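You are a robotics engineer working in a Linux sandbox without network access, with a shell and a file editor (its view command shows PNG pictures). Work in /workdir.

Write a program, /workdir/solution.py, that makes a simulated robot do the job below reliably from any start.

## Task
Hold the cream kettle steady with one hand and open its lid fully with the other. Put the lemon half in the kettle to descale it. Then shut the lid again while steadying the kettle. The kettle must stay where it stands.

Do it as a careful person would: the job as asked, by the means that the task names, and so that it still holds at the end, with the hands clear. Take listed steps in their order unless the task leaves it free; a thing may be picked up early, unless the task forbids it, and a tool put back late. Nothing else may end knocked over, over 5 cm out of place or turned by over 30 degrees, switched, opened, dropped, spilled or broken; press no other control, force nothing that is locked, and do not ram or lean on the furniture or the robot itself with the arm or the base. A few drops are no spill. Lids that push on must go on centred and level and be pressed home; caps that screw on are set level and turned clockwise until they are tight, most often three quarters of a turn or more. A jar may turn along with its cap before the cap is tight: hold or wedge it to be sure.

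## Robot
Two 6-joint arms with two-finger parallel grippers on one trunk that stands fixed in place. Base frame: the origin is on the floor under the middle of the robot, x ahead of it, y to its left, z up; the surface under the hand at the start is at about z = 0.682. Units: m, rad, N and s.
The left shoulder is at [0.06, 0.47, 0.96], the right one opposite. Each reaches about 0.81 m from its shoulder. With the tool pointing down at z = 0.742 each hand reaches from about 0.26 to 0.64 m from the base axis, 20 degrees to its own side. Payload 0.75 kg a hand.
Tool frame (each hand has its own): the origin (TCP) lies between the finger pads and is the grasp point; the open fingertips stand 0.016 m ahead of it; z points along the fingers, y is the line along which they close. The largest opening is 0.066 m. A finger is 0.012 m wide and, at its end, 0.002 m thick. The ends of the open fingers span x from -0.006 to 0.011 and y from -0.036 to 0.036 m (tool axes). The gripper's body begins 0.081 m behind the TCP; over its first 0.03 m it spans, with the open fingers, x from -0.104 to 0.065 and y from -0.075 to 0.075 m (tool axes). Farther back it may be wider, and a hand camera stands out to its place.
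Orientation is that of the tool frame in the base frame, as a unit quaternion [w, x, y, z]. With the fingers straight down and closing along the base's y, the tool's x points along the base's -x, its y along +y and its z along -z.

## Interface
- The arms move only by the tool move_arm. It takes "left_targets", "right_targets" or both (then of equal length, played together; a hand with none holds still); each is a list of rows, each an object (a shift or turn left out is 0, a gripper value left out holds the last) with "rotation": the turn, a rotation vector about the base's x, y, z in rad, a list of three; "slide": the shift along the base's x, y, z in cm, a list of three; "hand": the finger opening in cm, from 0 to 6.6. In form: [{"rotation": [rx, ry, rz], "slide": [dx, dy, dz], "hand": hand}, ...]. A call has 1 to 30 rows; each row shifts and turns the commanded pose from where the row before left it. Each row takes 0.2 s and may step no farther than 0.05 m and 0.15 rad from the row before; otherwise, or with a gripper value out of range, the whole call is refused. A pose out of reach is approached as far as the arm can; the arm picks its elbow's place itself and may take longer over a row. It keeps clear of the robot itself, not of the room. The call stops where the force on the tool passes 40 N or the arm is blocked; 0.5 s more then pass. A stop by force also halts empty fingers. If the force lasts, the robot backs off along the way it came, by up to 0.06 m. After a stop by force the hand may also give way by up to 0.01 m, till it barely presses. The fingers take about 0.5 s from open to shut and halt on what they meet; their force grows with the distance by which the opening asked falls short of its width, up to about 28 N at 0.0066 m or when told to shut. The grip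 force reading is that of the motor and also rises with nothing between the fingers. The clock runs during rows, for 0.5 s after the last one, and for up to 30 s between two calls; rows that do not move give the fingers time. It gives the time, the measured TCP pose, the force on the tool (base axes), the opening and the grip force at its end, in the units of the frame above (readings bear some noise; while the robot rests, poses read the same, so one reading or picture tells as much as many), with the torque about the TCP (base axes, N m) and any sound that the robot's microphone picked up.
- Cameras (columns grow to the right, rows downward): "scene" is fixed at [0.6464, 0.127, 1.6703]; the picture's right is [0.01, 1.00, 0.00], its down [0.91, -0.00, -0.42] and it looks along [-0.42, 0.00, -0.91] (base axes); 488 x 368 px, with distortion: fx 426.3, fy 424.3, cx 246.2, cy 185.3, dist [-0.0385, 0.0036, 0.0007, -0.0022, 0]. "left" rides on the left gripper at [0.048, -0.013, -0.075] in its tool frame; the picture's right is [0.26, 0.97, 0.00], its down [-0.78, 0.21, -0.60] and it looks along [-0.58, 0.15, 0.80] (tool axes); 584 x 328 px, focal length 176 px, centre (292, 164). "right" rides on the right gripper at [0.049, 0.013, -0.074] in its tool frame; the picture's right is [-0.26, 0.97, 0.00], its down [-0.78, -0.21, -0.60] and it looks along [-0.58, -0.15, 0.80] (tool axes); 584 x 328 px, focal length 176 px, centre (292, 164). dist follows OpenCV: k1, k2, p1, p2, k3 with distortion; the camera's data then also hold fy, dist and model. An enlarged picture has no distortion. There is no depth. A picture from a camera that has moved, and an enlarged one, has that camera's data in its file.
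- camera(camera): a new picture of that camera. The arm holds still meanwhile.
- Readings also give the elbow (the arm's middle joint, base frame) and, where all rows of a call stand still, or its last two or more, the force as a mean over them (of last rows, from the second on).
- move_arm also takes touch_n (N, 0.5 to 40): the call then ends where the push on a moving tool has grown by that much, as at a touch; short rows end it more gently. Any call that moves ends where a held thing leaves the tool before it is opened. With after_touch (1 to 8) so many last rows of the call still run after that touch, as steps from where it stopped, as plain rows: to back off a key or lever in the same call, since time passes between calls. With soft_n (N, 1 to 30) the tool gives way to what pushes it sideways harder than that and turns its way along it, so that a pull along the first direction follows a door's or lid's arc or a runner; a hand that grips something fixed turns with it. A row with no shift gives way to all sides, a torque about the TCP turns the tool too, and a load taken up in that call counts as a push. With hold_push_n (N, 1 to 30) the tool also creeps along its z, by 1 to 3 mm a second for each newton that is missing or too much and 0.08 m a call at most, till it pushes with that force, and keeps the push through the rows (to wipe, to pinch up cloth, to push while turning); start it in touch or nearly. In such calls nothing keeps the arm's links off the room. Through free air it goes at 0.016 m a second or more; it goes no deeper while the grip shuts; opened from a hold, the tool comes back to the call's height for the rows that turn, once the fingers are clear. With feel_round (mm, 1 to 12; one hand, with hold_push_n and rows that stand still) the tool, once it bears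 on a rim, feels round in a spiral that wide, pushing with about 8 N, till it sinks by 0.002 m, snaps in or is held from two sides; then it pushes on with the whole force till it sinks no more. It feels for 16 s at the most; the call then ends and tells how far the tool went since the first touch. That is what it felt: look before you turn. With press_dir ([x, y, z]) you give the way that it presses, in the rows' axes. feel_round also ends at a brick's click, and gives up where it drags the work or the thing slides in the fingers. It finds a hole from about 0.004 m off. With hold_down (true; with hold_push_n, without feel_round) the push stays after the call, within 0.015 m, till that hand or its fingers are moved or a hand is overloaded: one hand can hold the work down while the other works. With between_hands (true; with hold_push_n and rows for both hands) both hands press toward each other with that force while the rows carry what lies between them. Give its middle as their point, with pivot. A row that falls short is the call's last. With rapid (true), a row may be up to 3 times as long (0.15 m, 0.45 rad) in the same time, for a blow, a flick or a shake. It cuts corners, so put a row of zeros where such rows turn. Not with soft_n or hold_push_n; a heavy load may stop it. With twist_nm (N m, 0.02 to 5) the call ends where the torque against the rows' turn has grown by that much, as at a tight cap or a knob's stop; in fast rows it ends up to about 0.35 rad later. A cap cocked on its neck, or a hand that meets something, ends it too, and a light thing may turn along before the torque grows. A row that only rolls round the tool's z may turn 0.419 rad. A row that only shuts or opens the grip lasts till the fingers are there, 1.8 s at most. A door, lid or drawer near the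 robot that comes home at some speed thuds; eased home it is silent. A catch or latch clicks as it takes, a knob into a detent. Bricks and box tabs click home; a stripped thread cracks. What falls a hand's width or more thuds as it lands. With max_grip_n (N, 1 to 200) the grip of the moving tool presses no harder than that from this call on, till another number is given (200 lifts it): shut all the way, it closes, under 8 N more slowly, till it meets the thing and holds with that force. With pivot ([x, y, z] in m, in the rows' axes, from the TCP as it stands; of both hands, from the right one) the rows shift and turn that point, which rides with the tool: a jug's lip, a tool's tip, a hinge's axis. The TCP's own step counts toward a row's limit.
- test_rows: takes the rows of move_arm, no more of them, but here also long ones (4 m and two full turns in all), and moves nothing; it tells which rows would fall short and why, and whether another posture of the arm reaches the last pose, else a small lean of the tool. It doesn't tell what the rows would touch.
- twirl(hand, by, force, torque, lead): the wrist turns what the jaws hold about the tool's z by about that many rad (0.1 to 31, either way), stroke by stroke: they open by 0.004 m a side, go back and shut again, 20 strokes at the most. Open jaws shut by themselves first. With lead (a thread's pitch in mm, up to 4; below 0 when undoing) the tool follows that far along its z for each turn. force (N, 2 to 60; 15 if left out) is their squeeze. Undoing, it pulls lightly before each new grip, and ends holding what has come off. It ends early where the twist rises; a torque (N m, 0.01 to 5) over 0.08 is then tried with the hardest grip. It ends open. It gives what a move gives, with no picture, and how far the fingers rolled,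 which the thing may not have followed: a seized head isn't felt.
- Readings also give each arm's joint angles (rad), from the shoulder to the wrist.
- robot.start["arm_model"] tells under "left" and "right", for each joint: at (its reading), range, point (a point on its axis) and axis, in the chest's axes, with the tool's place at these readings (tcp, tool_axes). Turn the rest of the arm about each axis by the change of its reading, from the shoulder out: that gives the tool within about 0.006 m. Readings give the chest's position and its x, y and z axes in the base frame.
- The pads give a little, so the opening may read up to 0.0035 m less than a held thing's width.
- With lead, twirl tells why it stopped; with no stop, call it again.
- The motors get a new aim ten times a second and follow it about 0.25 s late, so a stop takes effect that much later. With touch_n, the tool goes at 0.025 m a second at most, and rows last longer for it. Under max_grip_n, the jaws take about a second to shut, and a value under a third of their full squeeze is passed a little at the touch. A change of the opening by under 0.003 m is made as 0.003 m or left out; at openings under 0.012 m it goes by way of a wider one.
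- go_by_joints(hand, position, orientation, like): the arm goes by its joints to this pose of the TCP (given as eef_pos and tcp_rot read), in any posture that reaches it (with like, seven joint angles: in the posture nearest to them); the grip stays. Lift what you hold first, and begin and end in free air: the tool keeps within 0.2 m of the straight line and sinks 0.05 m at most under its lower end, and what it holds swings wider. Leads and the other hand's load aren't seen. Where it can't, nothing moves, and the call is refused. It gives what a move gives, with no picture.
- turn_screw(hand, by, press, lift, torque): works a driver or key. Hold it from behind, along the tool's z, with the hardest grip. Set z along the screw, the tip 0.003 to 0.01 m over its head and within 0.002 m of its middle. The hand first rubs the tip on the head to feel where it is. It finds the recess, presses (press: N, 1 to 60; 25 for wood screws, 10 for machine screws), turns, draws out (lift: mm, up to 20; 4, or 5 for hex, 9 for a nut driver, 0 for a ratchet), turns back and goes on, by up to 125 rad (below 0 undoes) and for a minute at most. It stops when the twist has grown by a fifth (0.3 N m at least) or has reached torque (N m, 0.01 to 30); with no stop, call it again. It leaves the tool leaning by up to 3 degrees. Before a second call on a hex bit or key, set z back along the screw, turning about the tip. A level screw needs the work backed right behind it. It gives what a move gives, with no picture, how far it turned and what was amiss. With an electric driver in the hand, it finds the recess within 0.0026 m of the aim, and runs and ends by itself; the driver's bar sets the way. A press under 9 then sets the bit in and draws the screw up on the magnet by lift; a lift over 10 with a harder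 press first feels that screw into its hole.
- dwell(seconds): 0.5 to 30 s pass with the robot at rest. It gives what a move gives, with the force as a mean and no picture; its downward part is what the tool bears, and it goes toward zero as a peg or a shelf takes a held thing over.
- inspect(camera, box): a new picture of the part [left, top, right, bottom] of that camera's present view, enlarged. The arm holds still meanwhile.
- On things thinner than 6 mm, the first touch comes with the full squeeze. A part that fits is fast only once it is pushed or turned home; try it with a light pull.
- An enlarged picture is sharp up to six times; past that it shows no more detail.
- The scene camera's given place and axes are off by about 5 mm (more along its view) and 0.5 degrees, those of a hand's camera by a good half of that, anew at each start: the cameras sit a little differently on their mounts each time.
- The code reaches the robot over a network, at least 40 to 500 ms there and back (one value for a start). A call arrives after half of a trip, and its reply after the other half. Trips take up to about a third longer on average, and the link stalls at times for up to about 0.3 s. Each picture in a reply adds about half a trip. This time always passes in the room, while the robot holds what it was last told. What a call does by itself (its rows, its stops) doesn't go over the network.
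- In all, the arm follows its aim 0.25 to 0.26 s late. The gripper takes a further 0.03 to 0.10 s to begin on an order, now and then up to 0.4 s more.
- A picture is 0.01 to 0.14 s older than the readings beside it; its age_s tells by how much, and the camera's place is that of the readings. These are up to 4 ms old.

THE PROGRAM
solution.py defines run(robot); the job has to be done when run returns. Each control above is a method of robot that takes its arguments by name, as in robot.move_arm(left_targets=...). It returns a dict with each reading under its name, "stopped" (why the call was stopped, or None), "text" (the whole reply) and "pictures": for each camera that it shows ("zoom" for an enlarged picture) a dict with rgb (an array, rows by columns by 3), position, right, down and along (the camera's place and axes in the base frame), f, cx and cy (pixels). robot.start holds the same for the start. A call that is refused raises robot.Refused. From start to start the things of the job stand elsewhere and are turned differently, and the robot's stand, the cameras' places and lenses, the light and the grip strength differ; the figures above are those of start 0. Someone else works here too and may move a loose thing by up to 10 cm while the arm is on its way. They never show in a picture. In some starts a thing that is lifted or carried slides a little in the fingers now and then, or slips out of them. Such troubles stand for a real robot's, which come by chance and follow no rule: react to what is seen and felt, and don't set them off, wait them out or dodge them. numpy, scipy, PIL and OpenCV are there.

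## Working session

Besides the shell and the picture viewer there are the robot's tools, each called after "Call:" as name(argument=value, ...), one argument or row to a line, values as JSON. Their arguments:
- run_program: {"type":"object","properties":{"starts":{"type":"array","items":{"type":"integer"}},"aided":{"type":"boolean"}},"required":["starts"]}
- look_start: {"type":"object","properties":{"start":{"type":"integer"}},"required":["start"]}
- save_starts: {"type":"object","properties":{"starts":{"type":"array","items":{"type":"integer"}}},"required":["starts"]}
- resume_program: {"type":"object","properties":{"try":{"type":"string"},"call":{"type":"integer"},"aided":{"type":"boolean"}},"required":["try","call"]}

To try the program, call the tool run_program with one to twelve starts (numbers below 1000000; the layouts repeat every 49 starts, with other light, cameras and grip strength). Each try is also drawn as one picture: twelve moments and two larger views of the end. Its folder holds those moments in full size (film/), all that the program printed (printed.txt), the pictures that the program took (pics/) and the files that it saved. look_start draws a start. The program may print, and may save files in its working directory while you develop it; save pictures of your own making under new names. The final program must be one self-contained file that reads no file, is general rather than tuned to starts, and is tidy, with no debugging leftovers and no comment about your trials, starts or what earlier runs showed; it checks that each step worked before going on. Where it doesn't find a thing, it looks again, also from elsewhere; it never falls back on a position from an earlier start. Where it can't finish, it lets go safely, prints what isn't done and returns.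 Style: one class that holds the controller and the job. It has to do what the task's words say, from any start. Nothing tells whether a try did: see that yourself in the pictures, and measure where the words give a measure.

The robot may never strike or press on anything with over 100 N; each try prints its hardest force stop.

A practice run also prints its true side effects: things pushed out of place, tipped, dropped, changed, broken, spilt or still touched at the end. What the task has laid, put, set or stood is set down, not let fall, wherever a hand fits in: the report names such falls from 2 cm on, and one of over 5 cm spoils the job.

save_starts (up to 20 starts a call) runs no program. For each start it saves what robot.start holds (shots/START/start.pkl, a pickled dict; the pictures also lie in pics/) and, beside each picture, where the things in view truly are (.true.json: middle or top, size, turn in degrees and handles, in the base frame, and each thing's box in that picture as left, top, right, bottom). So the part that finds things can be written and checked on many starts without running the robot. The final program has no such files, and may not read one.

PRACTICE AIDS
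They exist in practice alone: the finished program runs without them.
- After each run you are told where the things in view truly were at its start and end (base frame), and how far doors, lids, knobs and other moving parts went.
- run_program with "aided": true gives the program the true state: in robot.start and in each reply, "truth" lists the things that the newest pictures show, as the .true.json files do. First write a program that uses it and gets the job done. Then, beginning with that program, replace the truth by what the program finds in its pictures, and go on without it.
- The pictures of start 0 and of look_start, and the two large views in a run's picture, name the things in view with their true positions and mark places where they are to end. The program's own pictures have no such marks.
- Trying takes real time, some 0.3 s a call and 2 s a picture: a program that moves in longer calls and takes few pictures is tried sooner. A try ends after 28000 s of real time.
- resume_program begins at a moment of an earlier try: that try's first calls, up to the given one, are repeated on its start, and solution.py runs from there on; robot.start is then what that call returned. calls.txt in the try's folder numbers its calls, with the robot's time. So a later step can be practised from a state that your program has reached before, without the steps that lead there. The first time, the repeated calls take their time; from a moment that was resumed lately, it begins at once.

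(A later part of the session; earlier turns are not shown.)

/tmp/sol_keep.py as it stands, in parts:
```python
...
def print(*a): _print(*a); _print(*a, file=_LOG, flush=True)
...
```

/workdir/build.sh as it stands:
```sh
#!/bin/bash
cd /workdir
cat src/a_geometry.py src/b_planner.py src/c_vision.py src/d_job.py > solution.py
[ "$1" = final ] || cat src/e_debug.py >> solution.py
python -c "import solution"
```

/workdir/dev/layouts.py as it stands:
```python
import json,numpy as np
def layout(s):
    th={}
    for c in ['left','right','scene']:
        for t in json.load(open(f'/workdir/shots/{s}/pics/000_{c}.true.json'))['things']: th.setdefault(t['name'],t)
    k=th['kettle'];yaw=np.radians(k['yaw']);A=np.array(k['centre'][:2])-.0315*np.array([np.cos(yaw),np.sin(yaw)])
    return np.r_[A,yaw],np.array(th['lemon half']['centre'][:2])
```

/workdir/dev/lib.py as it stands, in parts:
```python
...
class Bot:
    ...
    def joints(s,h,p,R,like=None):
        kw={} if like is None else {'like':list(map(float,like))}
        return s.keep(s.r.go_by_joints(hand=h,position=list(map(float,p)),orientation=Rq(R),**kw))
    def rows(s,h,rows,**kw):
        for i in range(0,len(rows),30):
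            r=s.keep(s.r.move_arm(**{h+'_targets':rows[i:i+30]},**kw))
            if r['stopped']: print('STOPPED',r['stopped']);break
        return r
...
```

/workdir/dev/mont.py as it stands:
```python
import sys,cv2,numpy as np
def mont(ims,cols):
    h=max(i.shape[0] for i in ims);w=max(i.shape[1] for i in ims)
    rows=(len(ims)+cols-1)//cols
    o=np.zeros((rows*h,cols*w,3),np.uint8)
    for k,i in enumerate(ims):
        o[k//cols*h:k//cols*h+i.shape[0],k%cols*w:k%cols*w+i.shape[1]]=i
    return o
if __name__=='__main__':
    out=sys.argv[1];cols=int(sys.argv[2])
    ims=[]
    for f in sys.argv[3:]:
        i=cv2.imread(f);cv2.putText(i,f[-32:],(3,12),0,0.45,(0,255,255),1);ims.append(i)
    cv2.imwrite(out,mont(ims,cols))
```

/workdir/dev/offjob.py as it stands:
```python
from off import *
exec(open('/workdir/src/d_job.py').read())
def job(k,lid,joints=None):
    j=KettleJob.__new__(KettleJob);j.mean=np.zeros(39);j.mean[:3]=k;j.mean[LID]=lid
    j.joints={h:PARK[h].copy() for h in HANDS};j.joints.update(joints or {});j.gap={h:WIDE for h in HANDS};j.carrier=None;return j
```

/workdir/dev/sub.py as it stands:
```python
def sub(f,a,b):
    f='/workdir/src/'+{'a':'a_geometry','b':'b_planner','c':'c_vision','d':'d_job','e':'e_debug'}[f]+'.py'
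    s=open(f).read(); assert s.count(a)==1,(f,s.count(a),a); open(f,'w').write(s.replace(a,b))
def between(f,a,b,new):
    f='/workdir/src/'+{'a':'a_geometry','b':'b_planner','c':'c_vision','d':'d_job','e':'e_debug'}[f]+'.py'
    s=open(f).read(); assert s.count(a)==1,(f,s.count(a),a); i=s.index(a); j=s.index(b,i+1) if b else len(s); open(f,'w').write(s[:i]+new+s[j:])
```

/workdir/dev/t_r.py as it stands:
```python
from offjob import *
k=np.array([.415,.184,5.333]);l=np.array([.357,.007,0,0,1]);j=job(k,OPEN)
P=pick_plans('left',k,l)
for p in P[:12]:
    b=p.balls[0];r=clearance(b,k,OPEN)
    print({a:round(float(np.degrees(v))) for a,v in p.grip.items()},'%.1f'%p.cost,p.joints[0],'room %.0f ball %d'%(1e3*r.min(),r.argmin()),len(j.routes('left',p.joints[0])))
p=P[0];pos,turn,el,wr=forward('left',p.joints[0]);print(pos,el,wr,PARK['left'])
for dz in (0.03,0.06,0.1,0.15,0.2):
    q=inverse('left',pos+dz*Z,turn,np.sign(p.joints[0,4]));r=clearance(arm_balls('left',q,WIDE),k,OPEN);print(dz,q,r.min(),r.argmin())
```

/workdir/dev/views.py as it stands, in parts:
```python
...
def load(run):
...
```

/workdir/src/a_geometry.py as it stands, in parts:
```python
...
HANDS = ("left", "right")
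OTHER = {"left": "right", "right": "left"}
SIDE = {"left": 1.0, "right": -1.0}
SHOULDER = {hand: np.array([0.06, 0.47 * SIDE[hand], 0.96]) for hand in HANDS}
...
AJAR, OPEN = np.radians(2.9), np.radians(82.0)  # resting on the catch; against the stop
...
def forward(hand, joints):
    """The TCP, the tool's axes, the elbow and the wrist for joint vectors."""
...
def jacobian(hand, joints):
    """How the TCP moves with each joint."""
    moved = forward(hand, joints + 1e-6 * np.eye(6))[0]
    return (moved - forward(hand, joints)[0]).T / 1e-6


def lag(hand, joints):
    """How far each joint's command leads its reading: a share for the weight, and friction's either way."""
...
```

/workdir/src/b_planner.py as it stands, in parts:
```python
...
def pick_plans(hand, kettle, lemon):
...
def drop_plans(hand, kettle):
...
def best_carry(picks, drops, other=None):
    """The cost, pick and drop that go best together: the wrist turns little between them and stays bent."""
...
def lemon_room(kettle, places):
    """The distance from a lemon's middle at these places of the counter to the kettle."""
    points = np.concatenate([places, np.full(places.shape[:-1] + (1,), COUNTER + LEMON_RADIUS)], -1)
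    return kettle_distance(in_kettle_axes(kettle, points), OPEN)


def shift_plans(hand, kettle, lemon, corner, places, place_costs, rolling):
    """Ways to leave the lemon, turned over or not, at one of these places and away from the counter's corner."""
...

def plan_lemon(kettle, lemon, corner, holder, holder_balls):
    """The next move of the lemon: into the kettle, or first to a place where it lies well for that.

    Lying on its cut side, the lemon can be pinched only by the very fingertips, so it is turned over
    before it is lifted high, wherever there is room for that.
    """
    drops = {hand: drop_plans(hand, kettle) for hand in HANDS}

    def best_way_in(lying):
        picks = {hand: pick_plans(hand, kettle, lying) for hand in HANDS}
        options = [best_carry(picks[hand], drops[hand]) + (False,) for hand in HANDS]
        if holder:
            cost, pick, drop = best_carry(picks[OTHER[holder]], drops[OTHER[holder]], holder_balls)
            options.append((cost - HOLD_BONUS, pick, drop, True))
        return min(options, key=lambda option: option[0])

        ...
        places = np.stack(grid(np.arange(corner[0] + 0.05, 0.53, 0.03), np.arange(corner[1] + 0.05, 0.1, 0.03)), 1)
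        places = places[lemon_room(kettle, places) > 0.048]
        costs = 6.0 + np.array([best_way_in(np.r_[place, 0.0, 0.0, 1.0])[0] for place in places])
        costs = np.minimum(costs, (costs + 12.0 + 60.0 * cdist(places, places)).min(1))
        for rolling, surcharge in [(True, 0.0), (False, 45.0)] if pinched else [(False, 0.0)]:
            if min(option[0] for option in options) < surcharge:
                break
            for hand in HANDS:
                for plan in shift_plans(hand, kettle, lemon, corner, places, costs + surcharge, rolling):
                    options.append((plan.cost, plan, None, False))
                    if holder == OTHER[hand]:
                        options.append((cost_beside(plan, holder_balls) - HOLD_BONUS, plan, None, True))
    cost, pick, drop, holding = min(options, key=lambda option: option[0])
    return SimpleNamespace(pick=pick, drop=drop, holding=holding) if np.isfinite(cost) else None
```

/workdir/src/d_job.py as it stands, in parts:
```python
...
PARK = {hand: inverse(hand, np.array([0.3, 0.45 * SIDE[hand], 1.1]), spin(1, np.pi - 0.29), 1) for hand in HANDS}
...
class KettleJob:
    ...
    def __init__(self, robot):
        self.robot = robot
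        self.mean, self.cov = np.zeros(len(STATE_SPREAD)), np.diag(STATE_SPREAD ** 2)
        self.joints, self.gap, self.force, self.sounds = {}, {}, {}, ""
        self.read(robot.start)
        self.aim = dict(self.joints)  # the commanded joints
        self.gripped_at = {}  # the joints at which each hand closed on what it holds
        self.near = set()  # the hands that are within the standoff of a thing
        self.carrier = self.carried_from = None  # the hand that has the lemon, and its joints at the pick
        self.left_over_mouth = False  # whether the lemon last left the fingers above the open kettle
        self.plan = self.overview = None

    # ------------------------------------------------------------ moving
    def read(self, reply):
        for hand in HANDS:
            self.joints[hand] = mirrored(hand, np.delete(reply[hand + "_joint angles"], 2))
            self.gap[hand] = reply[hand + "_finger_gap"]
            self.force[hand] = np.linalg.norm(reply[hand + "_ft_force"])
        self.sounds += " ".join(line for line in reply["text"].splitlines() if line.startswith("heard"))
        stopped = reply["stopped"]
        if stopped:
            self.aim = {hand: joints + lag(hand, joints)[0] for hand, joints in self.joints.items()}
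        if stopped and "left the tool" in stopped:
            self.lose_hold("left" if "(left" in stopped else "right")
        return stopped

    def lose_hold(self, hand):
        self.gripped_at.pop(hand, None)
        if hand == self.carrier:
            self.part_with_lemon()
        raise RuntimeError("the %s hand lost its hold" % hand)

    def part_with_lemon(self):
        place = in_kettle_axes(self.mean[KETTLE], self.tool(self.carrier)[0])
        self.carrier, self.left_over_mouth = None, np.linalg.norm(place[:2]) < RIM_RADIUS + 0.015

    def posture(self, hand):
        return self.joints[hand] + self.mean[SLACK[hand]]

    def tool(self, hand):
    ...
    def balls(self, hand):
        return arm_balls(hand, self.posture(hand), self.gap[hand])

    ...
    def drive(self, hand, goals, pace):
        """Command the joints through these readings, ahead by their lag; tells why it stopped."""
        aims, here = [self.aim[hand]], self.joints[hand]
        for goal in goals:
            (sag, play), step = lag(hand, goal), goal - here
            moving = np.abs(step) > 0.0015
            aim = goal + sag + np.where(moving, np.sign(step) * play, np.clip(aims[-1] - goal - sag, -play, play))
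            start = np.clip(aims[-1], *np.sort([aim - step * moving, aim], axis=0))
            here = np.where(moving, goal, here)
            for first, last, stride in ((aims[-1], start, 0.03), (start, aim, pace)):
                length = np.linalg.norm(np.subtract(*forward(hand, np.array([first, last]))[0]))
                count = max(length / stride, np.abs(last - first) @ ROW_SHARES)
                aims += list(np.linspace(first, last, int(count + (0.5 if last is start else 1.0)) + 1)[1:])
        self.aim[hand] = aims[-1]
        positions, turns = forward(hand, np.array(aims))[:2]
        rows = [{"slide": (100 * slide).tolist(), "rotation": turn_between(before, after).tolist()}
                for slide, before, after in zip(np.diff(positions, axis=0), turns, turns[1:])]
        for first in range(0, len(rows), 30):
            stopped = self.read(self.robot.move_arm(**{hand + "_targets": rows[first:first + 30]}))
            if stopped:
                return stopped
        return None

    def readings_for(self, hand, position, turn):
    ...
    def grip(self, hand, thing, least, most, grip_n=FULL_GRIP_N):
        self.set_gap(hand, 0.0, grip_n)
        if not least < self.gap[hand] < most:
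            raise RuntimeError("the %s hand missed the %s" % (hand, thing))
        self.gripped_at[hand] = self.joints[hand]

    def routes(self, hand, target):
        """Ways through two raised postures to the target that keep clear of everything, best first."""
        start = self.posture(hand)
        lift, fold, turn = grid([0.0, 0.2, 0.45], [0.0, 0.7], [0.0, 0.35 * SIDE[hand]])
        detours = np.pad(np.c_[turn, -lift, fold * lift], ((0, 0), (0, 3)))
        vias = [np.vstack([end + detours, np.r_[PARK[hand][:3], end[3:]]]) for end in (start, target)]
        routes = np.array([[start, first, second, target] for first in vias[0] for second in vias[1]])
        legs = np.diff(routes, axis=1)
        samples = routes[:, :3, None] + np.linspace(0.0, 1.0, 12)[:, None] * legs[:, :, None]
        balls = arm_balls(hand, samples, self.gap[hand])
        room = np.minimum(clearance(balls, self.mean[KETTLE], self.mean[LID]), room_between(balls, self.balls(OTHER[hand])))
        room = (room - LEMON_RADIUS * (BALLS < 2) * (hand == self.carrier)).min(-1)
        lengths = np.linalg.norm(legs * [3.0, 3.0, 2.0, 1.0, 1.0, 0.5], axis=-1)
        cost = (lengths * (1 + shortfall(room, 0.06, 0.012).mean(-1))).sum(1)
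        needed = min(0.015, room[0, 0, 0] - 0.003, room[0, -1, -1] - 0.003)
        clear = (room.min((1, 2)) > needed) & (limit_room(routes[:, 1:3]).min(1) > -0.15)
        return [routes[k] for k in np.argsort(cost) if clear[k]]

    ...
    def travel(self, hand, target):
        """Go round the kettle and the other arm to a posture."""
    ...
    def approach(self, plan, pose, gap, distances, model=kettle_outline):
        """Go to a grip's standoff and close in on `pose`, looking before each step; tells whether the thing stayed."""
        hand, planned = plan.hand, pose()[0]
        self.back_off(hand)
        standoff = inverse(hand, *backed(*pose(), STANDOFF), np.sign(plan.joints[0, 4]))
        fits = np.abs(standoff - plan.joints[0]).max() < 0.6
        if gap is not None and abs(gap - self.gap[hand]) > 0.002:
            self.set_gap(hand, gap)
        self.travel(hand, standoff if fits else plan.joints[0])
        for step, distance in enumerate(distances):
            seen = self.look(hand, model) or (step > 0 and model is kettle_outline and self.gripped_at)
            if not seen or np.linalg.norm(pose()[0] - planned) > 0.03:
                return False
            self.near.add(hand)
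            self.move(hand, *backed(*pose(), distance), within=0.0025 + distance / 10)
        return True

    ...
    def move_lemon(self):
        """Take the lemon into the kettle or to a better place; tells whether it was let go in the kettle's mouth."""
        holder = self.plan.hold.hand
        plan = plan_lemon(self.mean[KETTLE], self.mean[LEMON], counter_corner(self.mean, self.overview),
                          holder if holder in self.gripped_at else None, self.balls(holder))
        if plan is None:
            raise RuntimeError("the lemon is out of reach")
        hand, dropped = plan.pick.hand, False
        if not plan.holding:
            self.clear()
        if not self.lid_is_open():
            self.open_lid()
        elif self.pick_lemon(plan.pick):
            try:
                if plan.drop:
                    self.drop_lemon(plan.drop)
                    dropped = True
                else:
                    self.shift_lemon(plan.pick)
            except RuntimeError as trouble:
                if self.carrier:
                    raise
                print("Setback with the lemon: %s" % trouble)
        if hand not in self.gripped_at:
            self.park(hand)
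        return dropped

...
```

```bash
cd /workdir/dev && python - <<'E'
from sub import *
sub('d','[0.0, 0.7], [0.0, 0.35 * SIDE[hand]])','[0.0, 0.7], SIDE[hand] * np.array([0.0, 0.35, -0.2]))')
E
python t_r.py | head -4
cat > t_r2.py <<'E'
from offjob import *
rng=np.random.default_rng(int(sys.argv[1]));n=bad=0;T=0
for s in range(int(sys.argv[1]),49,2):
    k,l0=layout(s);D={h:drop_plans(h,k) for h in HANDS}
    for it in range(8):
        l=np.r_[rng.uniform(.33,.53),rng.uniform(-.2,.1),0,0,1]
        if lemon_room(k,l[:2])<.048: continue
        c,p,d=min((best_carry(pick_plans(h,k,l),D[h]) for h in HANDS),key=lambda o:o[0])
        if c>15: continue
        h=p.hand;j=job(k,OPEN);t=time.time();r1=len(j.routes(h,p.joints[0]));T+=time.time()-t
        j=job(k,OPEN,{h:p.joints[-1]});j.carrier=h;j.gap[h]=.05;r2=len(j.routes(h,d.joints[0]))
        j=job(k,OPEN,{h:d.joints[0]});r3=len(j.routes(h,PARK[h]));n+=1
        if min(r1,r2,r3)<12: bad+=min(r1,r2,r3)==0;print(s,l[:2],h,'%.1f'%c,r1,r2,r3,{a:round(float(np.degrees(v))) for a,v in p.grip.items()},{a:round(float(np.degrees(v))) for a,v in d.grip.items() if a in('azimuth','elevation')},flush=True)
print(n,bad,T/n)
E
(python t_r2.py 0 > /tmp/a.txt & python t_r2.py 1 > /tmp/b.txt; wait); cat /tmp/a.txt /tmp/b.txt
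```

```text
{'azimuth': 100, 'elevation': 75, 'flip': 57} 0.6 [-0.943  0.685  1.482 -0.168  0.745  0.563] room 22 ball 38 63
{'azimuth': 110, 'elevation': 75, 'flip': 57} 0.6 [-0.968  0.673  1.505 -0.1    0.712  0.321] room 24 ball 27 61
{'azimuth': 90, 'elevation': 75, 'flip': 57} 0.8 [-0.921  0.704  1.445 -0.221  0.795  0.789] room 11 ball 38 70
{'azimuth': 110, 'elevation': 85, 'flip': 57} 1.8 [-0.991  0.806  1.215 -0.023  1.036  0.242] room 39 ball 27 88
96 0 0.5820608288049698
21 [0.455 0.008] left 5.5 71 8 304 {'azimuth': 170, 'elevation': 50, 'flip': -57} {'azimuth': 240, 'elevation': 35}
98 0 0.5914223121137036
```

```bash
cd /workdir && cat dev/rec.py; cat > dev/t_hi.py <<'E'
from off import *
import glob
for f in sorted(glob.glob('/workdir/runs/02[0-7]_start*/rec.pkl')):
    R=pickle.load(open(f,'rb'))
    for i,r in enumerate(R[:-1]):
        for h in HANDS:
            if r['f'][h]>35 and R[i-1]['f'][h]<=35 or (r['st'] and r['f'][h]>r['f'][OTHER[h]]):
                def d(r):
                    q=r['q'][h];sag,play=lag(h,q);lead=r['aim'][h]-q-sag
                    return '%s F%.0f strain%.0f w%.0f%s'%(r['ctx'][:2] if r['ctx'] else '',r['f'][h],1e3*np.linalg.norm(jacobian(h,q)@(lead-np.clip(lead,-play,play))),1e3*np.linalg.norm(forward(h,q)[3]-SHOULDER[h]),' STOP' if r['st'] else '')
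                print(f.split('/')[-2],h,'%.0f'%r['t'],' -> '.join(d(x) for x in R[i:i+3]))
E
cd dev && python t_hi.py | cut -c1-230
```

```text
import sys,pickle; sys.path.insert(0,'/workdir/dev')
from off import *
R=pickle.load(open('runs/%s/rec.pkl'%sys.argv[1],'rb')); h=sys.argv[2]
for r in R:
    if float(sys.argv[3])<=r['t']<=float(sys.argv[4]):
        a,q=r['aim'][h],r['q'][h]
        pa,_,_,wa=forward(h,a); pq,_,_,wq=forward(h,q)
        print('%.1f'%r['t'],r['ctx'],'q',q,'lead',np.round((a-q)*1e3),'p',pq,'d',np.round((pa-pq)*1e3),'w %.3f %.3f'%(np.linalg.norm(wq-SHOULDER[h]),np.linalg.norm(wa-SHOULDER[h])),'F%.0f'%r['f'][h],r['st'] and r['st'][:30])
020_start1 right 33 ('drive', 'right') F9 strain0 w327 STOP -> ('drive', 'right') F16 strain2 w281 -> ('swing', 'right') F6 strain0 w315
020_start1 right 68 ('drive', 'right') F3 strain0 w404 STOP -> ('drive', 'right') F10 strain3 w398 -> ('swing', 'right') F15 strain1 w388
020_start1 right 88  F5 strain0 w387 STOP -> ('drive', 'right') F6 strain0 w389 STOP -> ('drive', 'right') F17 strain2 w375
020_start1 right 90 ('drive', 'right') F6 strain0 w389 STOP -> ('drive', 'right') F17 strain2 w375 -> ('swing', 'right') F10 strain1 w377
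020_start30 left 48 ('drive', 'right') F2 strain0 w378 STOP ->  F2 strain0 w378 -> ('drive', 'right') F1 strain0 w377
020_start30 right 74 ('drive', 'right') F5 strain0 w420 STOP -> ('drive', 'right') F14 strain3 w410 -> ('swing', 'right') F16 strain0 w396
020_start30 right 99 ('drive', 'right') F3 strain0 w407 STOP -> ('drive', 'right') F15 strain1 w392 -> ('swing', 'right') F14 strain1 w386
020_start6 right 107 ('drive', 'right') F4 strain0 w443 STOP -> ('drive', 'right') F17 strain3 w415 -> ('swing', 'right') F15 strain1 w394
020_start7 left 37 ('drive', 'right') F3 strain0 w378 STOP -> ('drive', 'right') F2 strain0 w378 -> ('swing', 'right') F2 strain0 w378
020_start7 right 65 ('drive', 'right') F3 strain0 w439 STOP -> ('drive', 'right') F18 strain3 w427 -> ('swing', 'right') F15 strain0 w400
021_start30 right 57 ('drive', 'right') F6 strain0 w440 STOP ->  F7 strain0 w440 -> ('drive', 'right') F10 strain4 w442
021_start30 right 92 ('drive', 'right') F3 strain0 w390 STOP ->  F3 strain0 w390 -> ('drive', 'right') F9 strain2 w400
021_start30 right 148 ('drive', 'right') F5 strain0 w398 STOP ->  F5 strain0 w398 -> ('drive', 'right') F10 strain3 w409
022_start7 left 35 ('drive', 'right') F3 strain0 w378 STOP -> ('drive', 'right') F2 strain0 w377 ->  F3 strain0 w377
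023_start15 left 112 ('drive', 'right') F3 strain0 w377 STOP ->  F3 strain0 w377 -> ('drive', 'right') F2 strain0 w377
023_start19 left 143 ('drive', 'right') F4 strain0 w379 STOP ->  F4 strain0 w379 -> ('drive', 'right') F2 strain0 w379
023_start19 right 190 ('drive', 'right') F3 strain0 w392 STOP ->  F4 strain0 w392 -> ('drive', 'right') F11 strain3 w392
023_start19 right 229 ('drive', 'right') F3 strain0 w384 STOP ->  F1 strain0 w384 -> ('drive', 'right') F10 strain1 w382
023_start19 right 424 ('drive', 'left') F4 strain0 w419 STOP -> ('drive', 'left') F2 strain0 w419 ->  F1 strain0 w419
024_start25 right 82 ('drive', 'right') F11 strain0 w556 STOP -> ('drive', 'right') F11 strain0 w556 STOP -> ('drive', 'right') F29 strain29 w556
024_start25 right 84 ('drive', 'right') F11 strain0 w556 STOP -> ('drive', 'right') F29 strain29 w556 -> ('drive', 'right') F6 strain6 w558
024_start25 right 181 ('drive', 'right') F23 strain0 w556 STOP -> ('drive', 'right') F27 strain25 w555 -> ('drive', 'right') F9 strain13 w557
024_start35 right 53 ('drive', 'right') F39 strain31 w574 -> ('drive', 'left') F4 strain30 w574 -> ('drive', 'right') F18 strain30 w582
024_start35 left 85 ('drive', 'left') F11 strain0 w581 STOP ->  F15 strain3 w580 -> ('drive', 'left') F26 strain9 w541
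```

```bash
cd /workdir/dev && python - <<'E'
from sub import *
sub('d','''        if stopped:
            self.aim = {hand: joints + lag(hand, joints)[0] for hand, joints in self.joints.items()}
        if stopped and "left the tool" in stopped:
            self.lose_hold("left" if "(left" in stopped else "right")
        return stopped
''','''        if stopped:
            self.forget_aims()
        if stopped and "left the tool" in stopped:
            self.lose_hold("left" if "(left" in stopped else "right")
        return stopped

    def forget_aims(self):
        """After a stop the robot commands both arms to where they are."""
        self.aim = {hand: joints + lag(hand, joints)[0] for hand, joints in self.joints.items()}

    def stopped_late(self):
        """Close to its force limit the robot may still stop once the call has ended."""
        if max(self.force.values()) < 36.0:
            return False
        if not self.read(self.robot.dwell(seconds=1.0)) and max(self.force.values()) > 28.0:
            return False
        self.forget_aims()
        return True
''')
sub('d','''            stopped = self.read(self.robot.move_arm(**{hand + "_targets": rows[first:first + 30]}))
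            if stopped:
                return stopped
        return None
''','''            if self.read(self.robot.move_arm(**{hand + "_targets": rows[first:first + 30]})) or self.stopped_late():
                return True
        return False
''')
sub('d','ahead by their lag; tells why it stopped."""','ahead by their lag; tells whether the arm was stopped."""')
sub('b','def plan_lemon(kettle, lemon, corner, holder, holder_balls):','''def shunning(plans, failed):
    """The plans, best first, after a surcharge on those that begin like one that has failed."""
    for plan in plans:
        plan.cost += 12.0 * sum(plan.hand == other.hand and np.abs(plan.joints[0] - other.joints[0]).max() < 0.4
                                for other in failed)
    return sorted(plans, key=lambda plan: plan.cost)


def plan_lemon(kettle, lemon, corner, holder, holder_balls, failed):''')
sub('b','drops = {hand: drop_plans(hand, kettle) for hand in HANDS}','drops = {hand: shunning(drop_plans(hand, kettle), failed) for hand in HANDS}')
sub('b','picks = {hand: pick_plans(hand, kettle, lying) for hand in HANDS}','picks = {hand: shunning(pick_plans(hand, kettle, lying), failed) for hand in HANDS}')
sub('b','for plan in shift_plans(hand, kettle, lemon, corner, places, costs + surcharge, rolling):','for plan in shunning(shift_plans(hand, kettle, lemon, corner, places, costs + surcharge, rolling), failed):')
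sub('d','holder if holder in self.gripped_at else None, self.balls(holder))','holder if holder in self.gripped_at else None, self.balls(holder), self.failed)')
sub('d','''        self.plan = self.overview = None
''','''        self.failed = []  # the plans whose grip a hand could not get to
        self.plan = self.overview = None
''')
sub('d','''        self.travel(hand, standoff if fits else plan.joints[0])
''','''        try:
            self.travel(hand, standoff if fits else plan.joints[0])
        except RuntimeError:
            self.failed.append(plan)
            raise
''')
E
cd .. && ./build.sh && grep -n "plan_lemon" dev/*.py | head
```

```text
dev/exp_lemon.py:17:                    p = plan_lemon(d.mean[KETTLE], d.mean[LEMON], None, None).pick
dev/lplans.py:12:        P=plan_lemon(k,l,C,None,None)
dev/t_moved.py:5:        P=plan_lemon(k,l,C,None,None)
dev/t_route.py:5:    p=plan_lemon(j.mean[KETTLE],j.mean[LEMON],'left' if run[-1]=='1' else None,j.balls('left'))
```

Call:
run_program(
  starts=[2,4,25,35,11,44,46,6,8,9,10,13],
  aided=true,
)

```text
start 2: the program ran to its end; ended at 334 s after 210 calls; force stops 0; side effects: none; picture: runs/028_start2/film.png
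truly, at the start (base frame, m): kettle middle [0.574, 0.085, 0.78], turned -18.0 degrees; kettle lid middle [0.547, 0.094, 0.881], turned to -0.0 degrees (shut 0.0, open 82.0); lemon half middle [0.385, -0.252, 0.695], turned 158.0 degrees; lid middle [0.52, 0.265, 0.777], turned -81.0 degrees
truly, at the end (base frame, m): kettle middle [0.574, 0.085, 0.78], turned -19.0 degrees; kettle lid middle [0.548, 0.095, 0.881], turned to -0.0 degrees (shut 0.0, open 82.0); lid middle [0.52, 0.265, 0.777], turned -81.0 degrees; slice of bread middle [0.449, 0.46, 0.694]; bread tray middle [0.45, 0.53, 0.704], turned -90.0 degrees; toaster browning dial middle [0.573, 0.49, 0.751], turned to 90.0 degrees (shut 0.0, open 180.0)
truly, parts that move: kettle lid turns from 0 (shut) to 82 (open) degrees: -0 at the start, -0 to 81.9 on the way, -0 at the end; toaster browning dial turns from 0 (shut) to 180 (open) degrees: 90 at the start, 90 to 90 on the way, 90 at the end; kettle switch turns from 0 (shut) to 14 (open) degrees: -0 at the start, -0 to -0 on the way, 0 at the end; toaster lever slides from 0 (shut) to 60 (open) mm: -0 at the start, -0 to -0 on the way, -0 at the end; match box lid turns from 0 (shut) to 88 (open) degrees: -0 at the start, -0 to -0 on the way, -0 at the end
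Done.
real 1173 s, robot 334 s

start 4: the program ran to its end; ended at 331 s after 214 calls; force stops 0; side effects: none; picture: runs/028_start4/film.png
truly, at the start (base frame, m): kettle middle [0.434, 0.16, 0.78], turned -53.0 degrees; kettle lid middle [0.418, 0.182, 0.881], turned to -0.0 degrees (shut 0.0, open 82.0); lemon half middle [0.419, -0.055, 0.695], turned 27.0 degrees; lid middle [0.52, 0.365, 0.777], turned -81.0 degrees; kettle switch middle [0.371, 0.083, 0.704], turned to -0.0 degrees (shut 0.0, open 14.0); apricot jam jar middle [0.52, 0.365, 0.731], turned -81.0 degrees; lid middle [0.63, 0.41, 0.777], turned -76.0 degrees
truly, at the end (base frame, m): kettle middle [0.434, 0.159, 0.78], turned -53.0 degrees; kettle lid middle [0.418, 0.182, 0.881], turned to -0.0 degrees (shut 0.0, open 82.0); lid middle [0.52, 0.365, 0.777], turned -81.0 degrees; apricot jam jar middle [0.52, 0.365, 0.731], turned -81.0 degrees
truly, parts that move: kettle lid turns from 0 (shut) to 82 (open) degrees: -0 at the start, -0 to 82 on the way, -0 at the end; kettle switch turns from 0 (shut) to 14 (open) degrees: -0 at the start, -0 to -0 on the way, 0 at the end; igniter button slides from 0 (shut) to 4 (open) mm: -0 at the start, -0 to -0 on the way, -0 at the end; toaster browning dial turns from 0 (shut) to 180 (open) degrees: 90 at the start, 90 to 90 on the way, 90 at the end; match box lid turns from 0 (shut) to 88 (open) degrees: -0 at the start, -0 to -0 on the way, -0 at the end
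Done.
real 1142 s, robot 331 s

start 25: the program ran to its end; ended at 306 s after 227 calls; force stops 0; side effects: none; picture: runs/028_start25/film.png
truly, at the start (base frame, m): kettle middle [0.511, 0.131, 0.78], turned -13.0 degrees; kettle lid middle [0.483, 0.138, 0.881], turned to -0.0 degrees (shut 0.0, open 82.0); lemon half middle [0.308, -0.088, 0.695], turned -140.0 degrees; lid middle [0.52, 0.315, 0.777], turned -81.0 degrees; apricot jam jar middle [0.52, 0.315, 0.731], turned -81.0 degrees; lid middle [0.63, 0.36, 0.777], turned -75.0 degrees; strawberry jam jar middle [0.63, 0.36, 0.731], turned -75.0 degrees; kettle switch middle [0.513, 0.032, 0.704], turned to -0.0 degrees (shut 0.0, open 14.0); slice of bread middle [0.449, 0.51, 0.694]; toaster browning dial middle [0.573, 0.54, 0.751], turned to 90.0 degrees (shut 0.0, open 180.0)
truly, at the end (base frame, m): kettle middle [0.511, 0.131, 0.78], turned -13.0 degrees; kettle lid middle [0.484, 0.138, 0.881], turned to -0.0 degrees (shut 0.0, open 82.0); lid middle [0.52, 0.315, 0.777], turned -81.0 degrees; slice of bread middle [0.449, 0.51, 0.694]; bread tray middle [0.45, 0.58, 0.704], turned -90.0 degrees; toaster browning dial middle [0.573, 0.54, 0.751], turned to 90.0 degrees (shut 0.0, open 180.0)
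truly, parts that move: kettle lid turns from 0 (shut) to 82 (open) degrees: -0 at the start, -0 to 82 on the way, -0 at the end; kettle switch turns from 0 (shut) to 14 (open) degrees: -0 at the start, -0 to -0 on the way, 0 at the end; toaster browning dial turns from 0 (shut) to 180 (open) degrees: 90 at the start, 90 to 90 on the way, 90 at the end; toaster lever slides from 0 (shut) to 60 (open) mm: -0 at the start, -0 to -0 on the way, -0 at the end; match box lid turns from 0 (shut) to 88 (open) degrees: -0 at the start, -0 to -0 on the way, -0 at the end
Done.
real 1056 s, robot 306 s

start 35: the program ran to its end; ended at 324 s after 220 calls; force stops 0; side effects: none; picture: runs/028_start35/film.png
truly, at the start (base frame, m): kettle middle [0.576, 0.109, 0.78], turned -4.0 degrees; kettle lid middle [0.548, 0.111, 0.881], turned to -0.0 degrees (shut 0.0, open 82.0); lemon half middle [0.401, -0.022, 0.695], turned -48.0 degrees; lid middle [0.52, 0.315, 0.777], turned -81.0 degrees; apricot jam jar middle [0.52, 0.315, 0.731], turned -81.0 degrees; lid middle [0.63, 0.36, 0.777], turned -76.0 degrees
truly, at the end (base frame, m): kettle middle [0.577, 0.109, 0.78], turned -5.0 degrees; kettle lid middle [0.549, 0.111, 0.881], turned to -0.0 degrees (shut 0.0, open 82.0); lid middle [0.52, 0.315, 0.777], turned -81.0 degrees
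truly, parts that move: kettle lid turns from 0 (shut) to 82 (open) degrees: -0 at the start, -0 to 82 on the way, -0 at the end; toaster browning dial turns from 0 (shut) to 180 (open) degrees: 90 at the start, 90 to 90 on the way, 90 at the end; igniter button slides from 0 (shut) to 4 (open) mm: -0 at the start, -0 to -0 on the way, -0 at the end; kettle switch turns from 0 (shut) to 14 (open) degrees: -0 at the start, -0 to -0 on the way, 0 at the end; match box lid turns from 0 (shut) to 88 (open) degrees: -0 at the start, -0 to -0 on the way, -0 at the end; toaster lever slides from 0 (shut) to 60 (open) mm: -0 at the start, -0 to -0 on the way, -0 at the end; left ring knob turns from 0 (shut) to 160 (open) degrees: 0 at the start, 0 to 0 on the way, 0 at the end
Done.
real 1205 s, robot 324 s

start 11: the program ran to its end; ended at 267 s after 183 calls; force stops 0; side effects: none; picture: runs/028_start11/film.png
truly, at the start (base frame, m): kettle middle [0.448, 0.099, 0.78], turned 1.0 degrees; kettle lid middle [0.42, 0.099, 0.881], turned to -0.0 degrees (shut 0.0, open 82.0); lemon half middle [0.485, -0.162, 0.695], turned -66.0 degrees; lid middle [0.52, 0.315, 0.777], turned -81.0 degrees; kettle switch middle [0.475, 0.003, 0.704], turned to -0.0 degrees (shut 0.0, open 14.0); apricot jam jar middle [0.52, 0.315, 0.731], turned -81.0 degrees
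truly, at the end (base frame, m): kettle middle [0.448, 0.098, 0.78], turned 1.0 degrees; kettle lid middle [0.42, 0.098, 0.881], turned to -0.0 degrees (shut 0.0, open 82.0); lemon half middle [0.425, 0.104, 0.709], turned 127.0 degrees; lid middle [0.52, 0.315, 0.777], turned -81.0 degrees; slice of bread middle [0.449, 0.51, 0.694]
truly, parts that move: kettle lid turns from 0 (shut) to 82 (open) degrees: -0 at the start, -0 to 82 on the way, -0 at the end; kettle switch turns from 0 (shut) to 14 (open) degrees: -0 at the start, -0 to -0 on the way, 0 at the end; toaster lever slides from 0 (shut) to 60 (open) mm: -0 at the start, -0 to -0 on the way, -0 at the end; toaster browning dial turns from 0 (shut) to 180 (open) degrees: 90 at the start, 90 to 90 on the way, 90 at the end; igniter button slides from 0 (shut) to 4 (open) mm: -0 at the start, -0 to -0 on the way, -0 at the end
Done.
real 1124 s, robot 267 s

start 44: the program ran to its end; ended at 314 s after 203 calls; force stops 0; side effects: none; picture: runs/028_start44/film.png
truly, at the start (base frame, m): kettle middle [0.423, 0.128, 0.78], turned -10.0 degrees; kettle lid middle [0.396, 0.133, 0.881], turned to -0.0 degrees (shut 0.0, open 82.0); lemon half middle [0.432, -0.034, 0.695], turned 89.0 degrees; kettle switch middle [0.43, 0.028, 0.704], turned to -0.0 degrees (shut 0.0, open 14.0)
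truly, at the end (base frame, m): kettle middle [0.423, 0.128, 0.78], turned -9.0 degrees; kettle lid middle [0.395, 0.133, 0.881], turned to -0.0 degrees (shut 0.0, open 82.0); lid middle [0.52, 0.365, 0.777], turned -81.0 degrees; apricot jam jar middle [0.52, 0.365, 0.731], turned -81.0 degrees; slice of bread middle [0.449, 0.56, 0.694]
truly, parts that move: kettle lid turns from 0 (shut) to 82 (open) degrees: -0 at the start, -0 to 82 on the way, -0 at the end; kettle switch turns from 0 (shut) to 14 (open) degrees: -0 at the start, -0 to -0 on the way, 0 at the end; igniter button slides from 0 (shut) to 4 (open) mm: -0 at the start, -0 to -0 on the way, -0 at the end; match box lid turns from 0 (shut) to 88 (open) degrees: -0 at the start, -0 to -0 on the way, -0 at the end
Setback with the lemon: the right hand lost its hold
Done.
real 1111 s, robot 314 s

start 46: the program ran to its end; ended at 216 s after 152 calls; force stops 0; side effects: lemon half is still touched; picture: runs/028_start46/film.png
truly, at the start (base frame, m): kettle middle [0.38, 0.042, 0.78], turned 25.0 degrees; kettle lid middle [0.355, 0.031, 0.881], turned to -0.0 degrees (shut 0.0, open 82.0); lemon half middle [0.531, -0.148, 0.695], turned 46.0 degrees; lid middle [0.52, 0.265, 0.777], turned -81.0 degrees; kettle switch middle [0.444, -0.034, 0.704], turned to -0.0 degrees (shut 0.0, open 14.0); apricot jam jar middle [0.52, 0.265, 0.731], turned -81.0 degrees
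truly, at the end (base frame, m): kettle middle [0.381, 0.043, 0.78], turned 25.0 degrees; kettle lid middle [0.401, 0.052, 0.938], turned to 81.8 degrees (shut 0.0, open 82.0); lemon half middle [0.464, -0.19, 1.003], turned 49.0 degrees; kettle switch middle [0.443, -0.035, 0.704], turned to 0.0 degrees (shut 0.0, open 14.0); mixing bowl middle [0.72, -0.16, 0.728], turned -90.0 degrees; lid middle [0.52, 0.265, 0.777], turned -81.0 degrees; slice of bread middle [0.449, 0.46, 0.694]; bread tray middle [0.45, 0.53, 0.704], turned -90.0 degrees; toaster browning dial middle [0.573, 0.49, 0.751], turned to 90.0 degrees (shut 0.0, open 180.0)
truly, parts that move: kettle lid turns from 0 (shut) to 82 (open) degrees: -0 at the start, -0 to 82 on the way, 81.8 at the end; kettle switch turns from 0 (shut) to 14 (open) degrees: -0 at the start, -0 to -0 on the way, 0 at the end; toaster browning dial turns from 0 (shut) to 180 (open) degrees: 90 at the start, 90 to 90 on the way, 90 at the end; toaster lever slides from 0 (shut) to 60 (open) mm: -0 at the start, -0 to -0 on the way, -0 at the end; igniter button slides from 0 (shut) to 4 (open) mm: -0 at the start, -0 to -0 on the way, -0 at the end; match box lid turns from 0 (shut) to 88 (open) degrees: -0 at the start, -0 to -0 on the way, -0 at the end
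Setback with the lemon: the right hand lost its hold
Setback while trying to put the lemon half in the kettle: no free way for the right arm
Setback while trying to put the lemon half in the kettle: no free way for the right arm
Setback while trying to put the lemon half in the kettle: no free way for the right arm
Setback while trying to put the lemon half in the kettle: no free way for the right arm
Setback while trying to put the lemon half in the kettle: no free way for the right arm
Setback while trying to put the lemon half in the kettle: no free way for the right arm
The right hand is not clear: no free way for the right arm
Not done: put the lemon half in the kettle, shut the lid, move the hands clear
real 809 s, robot 215 s

start 6: the program ran to its end; ended at 312 s after 202 calls; force stops 0; side effects: none; picture: runs/028_start6/film.png
truly, at the start (base frame, m): kettle middle [0.47, 0.189, 0.78], turned -89.0 degrees; kettle lid middle [0.471, 0.217, 0.881], turned to -0.0 degrees (shut 0.0, open 82.0); lemon half middle [0.428, -0.087, 0.695], turned 0.0 degrees; kettle switch middle [0.374, 0.164, 0.704], turned to -0.0 degrees (shut 0.0, open 14.0); lid middle [0.57, 0.365, 0.777], turned -81.0 degrees
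truly, at the end (base frame, m): kettle middle [0.469, 0.19, 0.78], turned -90.0 degrees; kettle lid middle [0.47, 0.218, 0.881], turned to -0.0 degrees (shut 0.0, open 82.0); lid middle [0.57, 0.365, 0.777], turned -81.0 degrees
truly, parts that move: kettle lid turns from 0 (shut) to 82 (open) degrees: -0 at the start, -0 to 82 on the way, -0 at the end; kettle switch turns from 0 (shut) to 14 (open) degrees: -0 at the start, -0 to -0 on the way, 0 at the end; toaster browning dial turns from 0 (shut) to 180 (open) degrees: 90 at the start, 90 to 90 on the way, 90 at the end
Setback with the lemon: the right hand lost its hold
Done.
real 1100 s, robot 312 s

start 8: the program ran to its end; ended at 269 s after 188 calls; force stops 0; side effects: none; picture: runs/028_start8/film.png
truly, at the start (base frame, m): kettle middle [0.379, 0.125, 0.78], turned 22.0 degrees; kettle lid middle [0.353, 0.115, 0.881], turned to -0.0 degrees (shut 0.0, open 82.0); lemon half middle [0.437, -0.062, 0.695], turned -92.0 degrees; lid middle [0.52, 0.315, 0.777], turned -81.0 degrees; kettle switch middle [0.438, 0.045, 0.704], turned to -0.0 degrees (shut 0.0, open 14.0)
truly, at the end (base frame, m): kettle middle [0.377, 0.127, 0.78], turned 21.0 degrees; kettle lid middle [0.351, 0.117, 0.881], turned to -0.0 degrees (shut 0.0, open 82.0); lemon half middle [0.344, 0.115, 0.709], turned -44.0 degrees; lid middle [0.52, 0.315, 0.777], turned -81.0 degrees; slice of bread middle [0.449, 0.51, 0.694]
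truly, parts that move: kettle lid turns from 0 (shut) to 82 (open) degrees: -0 at the start, -0 to 82 on the way, -0 at the end; kettle switch turns from 0 (shut) to 14 (open) degrees: -0 at the start, -0 to -0 on the way, 0 at the end; toaster browning dial turns from 0 (shut) to 180 (open) degrees: 90 at the start, 90 to 90 on the way, 90 at the end; toaster lever slides from 0 (shut) to 60 (open) mm: -0 at the start, -0 to -0 on the way, -0 at the end; igniter button slides from 0 (shut) to 4 (open) mm: -0 at the start, -0 to -0 on the way, -0 at the end
Done.
real 1119 s, robot 268 s

start 9: the program did not end by itself; ended at 103 s after 78 calls; force stops 0; side effects: none; picture: runs/028_start9/film.png
truly, at the start (base frame, m): kettle middle [0.555, 0.128, 0.78], turned -77.0 degrees; kettle lid middle [0.549, 0.156, 0.881], turned to -0.0 degrees (shut 0.0, open 82.0); lemon half middle [0.445, -0.123, 0.695], turned -40.0 degrees; lid middle [0.52, 0.315, 0.777], turned -81.0 degrees; apricot jam jar middle [0.52, 0.315, 0.731], turned -81.0 degrees; kettle switch middle [0.467, 0.083, 0.704], turned to -0.0 degrees (shut 0.0, open 14.0); lid middle [0.63, 0.36, 0.777], turned -76.0 degrees
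truly, at the end (base frame, m): kettle middle [0.556, 0.129, 0.78], turned -77.0 degrees; kettle lid middle [0.562, 0.108, 0.938], turned to 81.9 degrees (shut 0.0, open 82.0); lemon half middle [0.445, -0.123, 0.695], turned -40.0 degrees; kettle switch middle [0.467, 0.084, 0.704], turned to 0.0 degrees (shut 0.0, open 14.0); mixing bowl middle [0.72, -0.11, 0.728], turned -90.0 degrees; lid middle [0.52, 0.315, 0.777], turned -81.0 degrees; apricot jam jar middle [0.52, 0.315, 0.731], turned -81.0 degrees; slice of bread middle [0.449, 0.51, 0.694]
truly, parts that move: kettle lid turns from 0 (shut) to 82 (open) degrees: -0 at the start, -0 to 82 on the way, 81.9 at the end; kettle switch turns from 0 (shut) to 14 (open) degrees: -0 at the start, -0 to -0 on the way, 0 at the end; igniter button slides from 0 (shut) to 4 (open) mm: -0 at the start, -0 to -0 on the way, -0 at the end; left ring knob turns from 0 (shut) to 160 (open) degrees: 0 at the start, 0 to 0 on the way, 0 at the end; match box lid turns from 0 (shut) to 88 (open) degrees: -0 at the start, -0 to -0 on the way, -0 at the end; toaster browning dial turns from 0 (shut) to 180 (open) degrees: 90 at the start, 90 to 90 on the way, 90 at the end; toaster lever slides from 0 (shut) to 60 (open) mm: -0 at the start, -0 to -0 on the way, -0 at the end

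start 10: the program ran to its end; ended at 256 s after 185 calls; force stops 0; side effects: none; picture: runs/028_start10/film.png
truly, at the start (base frame, m): kettle middle [0.371, 0.148, 0.78], turned 98.0 degrees; kettle lid middle [0.374, 0.12, 0.881], turned to -0.0 degrees (shut 0.0, open 82.0); lemon half middle [0.47, -0.086, 0.695], turned -166.0 degrees; lid middle [0.52, 0.315, 0.777], turned -81.0 degrees; kettle switch middle [0.463, 0.186, 0.704], turned to -0.0 degrees (shut 0.0, open 14.0); apricot jam jar middle [0.52, 0.315, 0.731], turned -81.0 degrees; lid middle [0.63, 0.36, 0.777], turned -75.0 degrees
truly, at the end (base frame, m): kettle middle [0.37, 0.149, 0.78], turned 99.0 degrees; kettle lid middle [0.374, 0.121, 0.881], turned to -0.0 degrees (shut 0.0, open 82.0); lid middle [0.52, 0.315, 0.777], turned -81.0 degrees; slice of bread middle [0.449, 0.51, 0.694]
truly, parts that move: kettle lid turns from 0 (shut) to 82 (open) degrees: -0 at the start, -0 to 82 on the way, -0 at the end; kettle switch turns from 0 (shut) to 14 (open) degrees: -0 at the start, -0 to -0 on the way, 0 at the end; toaster browning dial turns from 0 (shut) to 180 (open) degrees: 90 at the start, 90 to 90 on the way, 90 at the end; toaster lever slides from 0 (shut) to 60 (open) mm: -0 at the start, -0 to -0 on the way, -0 at the end
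Done.
real 1077 s, robot 256 s

start 13: the program ran to its end; ended at 214 s after 117 calls; force stops 0; side effects: none; picture: runs/028_start13/film.png
truly, at the start (base frame, m): kettle middle [0.464, 0.057, 0.78], turned 7.0 degrees; kettle lid middle [0.436, 0.054, 0.881], turned to -0.0 degrees (shut 0.0, open 82.0); lemon half middle [0.533, -0.138, 0.695], turned 110.0 degrees; lid middle [0.52, 0.265, 0.777], turned -81.0 degrees; apricot jam jar middle [0.52, 0.265, 0.731], turned -81.0 degrees; kettle switch middle [0.5, -0.036, 0.704], turned to -0.0 degrees (shut 0.0, open 14.0); lid middle [0.63, 0.31, 0.777], turned -75.0 degrees
truly, at the end (base frame, m): kettle middle [0.463, 0.059, 0.78], turned 3.0 degrees; kettle lid middle [0.485, 0.061, 0.938], turned to 81.8 degrees (shut 0.0, open 82.0); lemon half middle [0.552, -0.044, 0.695], turned 109.0 degrees; lid middle [0.52, 0.265, 0.777], turned -81.0 degrees; slice of bread middle [0.449, 0.46, 0.694]; bread tray middle [0.45, 0.53, 0.704], turned -90.0 degrees; toaster browning dial middle [0.573, 0.49, 0.751], turned to 90.0 degrees (shut 0.0, open 180.0)
truly, parts that move: kettle lid turns from 0 (shut) to 82 (open) degrees: -0 at the start, -0 to 82 on the way, 81.8 at the end; kettle switch turns from 0 (shut) to 14 (open) degrees: -0 at the start, -0 to -0 on the way, 0 at the end; toaster browning dial turns from 0 (shut) to 180 (open) degrees: 90 at the start, 90 to 90 on the way, 90 at the end; toaster lever slides from 0 (shut) to 60 (open) mm: -0 at the start, -0 to -0 on the way, -0 at the end
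Setback while trying to put the lemon half in the kettle: the lemon is out of reach
Setback while trying to put the lemon half in the kettle: the lemon is out of reach
Setback while trying to put the lemon half in the kettle: the lemon is out of reach
Setback while trying to put the lemon half in the kettle: the lemon is out of reach
Setback while trying to put the lemon half in the kettle: the lemon is out of reach
Setback while trying to put the lemon half in the kettle: the lemon is out of reach
Not done: put the lemon half in the kettle, shut the lid, move the hands clear
real 768 s, robot 149 s
```

```bash
cd /workdir && ls runs/028_start9 | head -60 | tr '\n' ' '; echo; cat runs/028_start9/printed.txt; tail -12 runs/028_start9/log.txt | cut -c1-200; tail -5 runs/028_start9/calls.txt | cut -c1-250; free -m
```

```text
calls.txt film film.png log.txt pics printed.txt solution.py v01.jpg v02.jpg v03.jpg v04.jpg v05.jpg v07.jpg v08.jpg v09.jpg v10.jpg v11.jpg v12.jpg v13.jpg v14.jpg v15.jpg v16.jpg v17.jpg 
   83    follow l err [ 0.3  0.  -0. ] F22 strain [-0.2 -0.1 -0.5]
   83    TRUE  K [0.556, 0.129] -78.0 tilt 0 lid 65.6 L [0.445, -0.123, 0.695] tilt 0
   85    follow l err [-0.8 -0.  -0.7] F25 strain [ 0.8 -0.2  0.6]
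   85    TRUE  K [0.556, 0.129] -78.0 tilt 0 lid 82.0 L [0.445, -0.123, 0.695] tilt 0
   88    move l err [ 0.5  1.4 -2. ] calls 1 F21 strain 1.4
   88   TRUE after lift_with_finger K [0.556, 0.129] -78.0 tilt 0 lid 81.9 L [0.445, -0.123, 0.695] tilt 0
   94   see 16 scene 0.52 n304 s1 ok lw0.30 K [0.544 0.159 4.927] lid 81.6 L [0. 0. 0. 0. 0.] 
   94  TRUE after open_lid K [0.556, 0.129] -78.0 tilt 0 lid 81.8 L [0.445, -0.123, 0.695] tilt 0
   94  see 17 scene nothing
   96  gap l 0.066 -> 0.0656 0.0
   98  gap r 0.044 -> 0.0436 0.1
  103  move r err [-0.7  0.6  0.6] calls 1 F20 strain 1.3
74 94.9 s camera
75 95.9 s move_arm
76 97.2 s move_arm
77 98.2 s move_arm
78 102.7 s move_arm
               total        used        free      shared  buff/cache   available
Mem:            3984         311        3729          13         135        3673
Swap:              0           0           0
```

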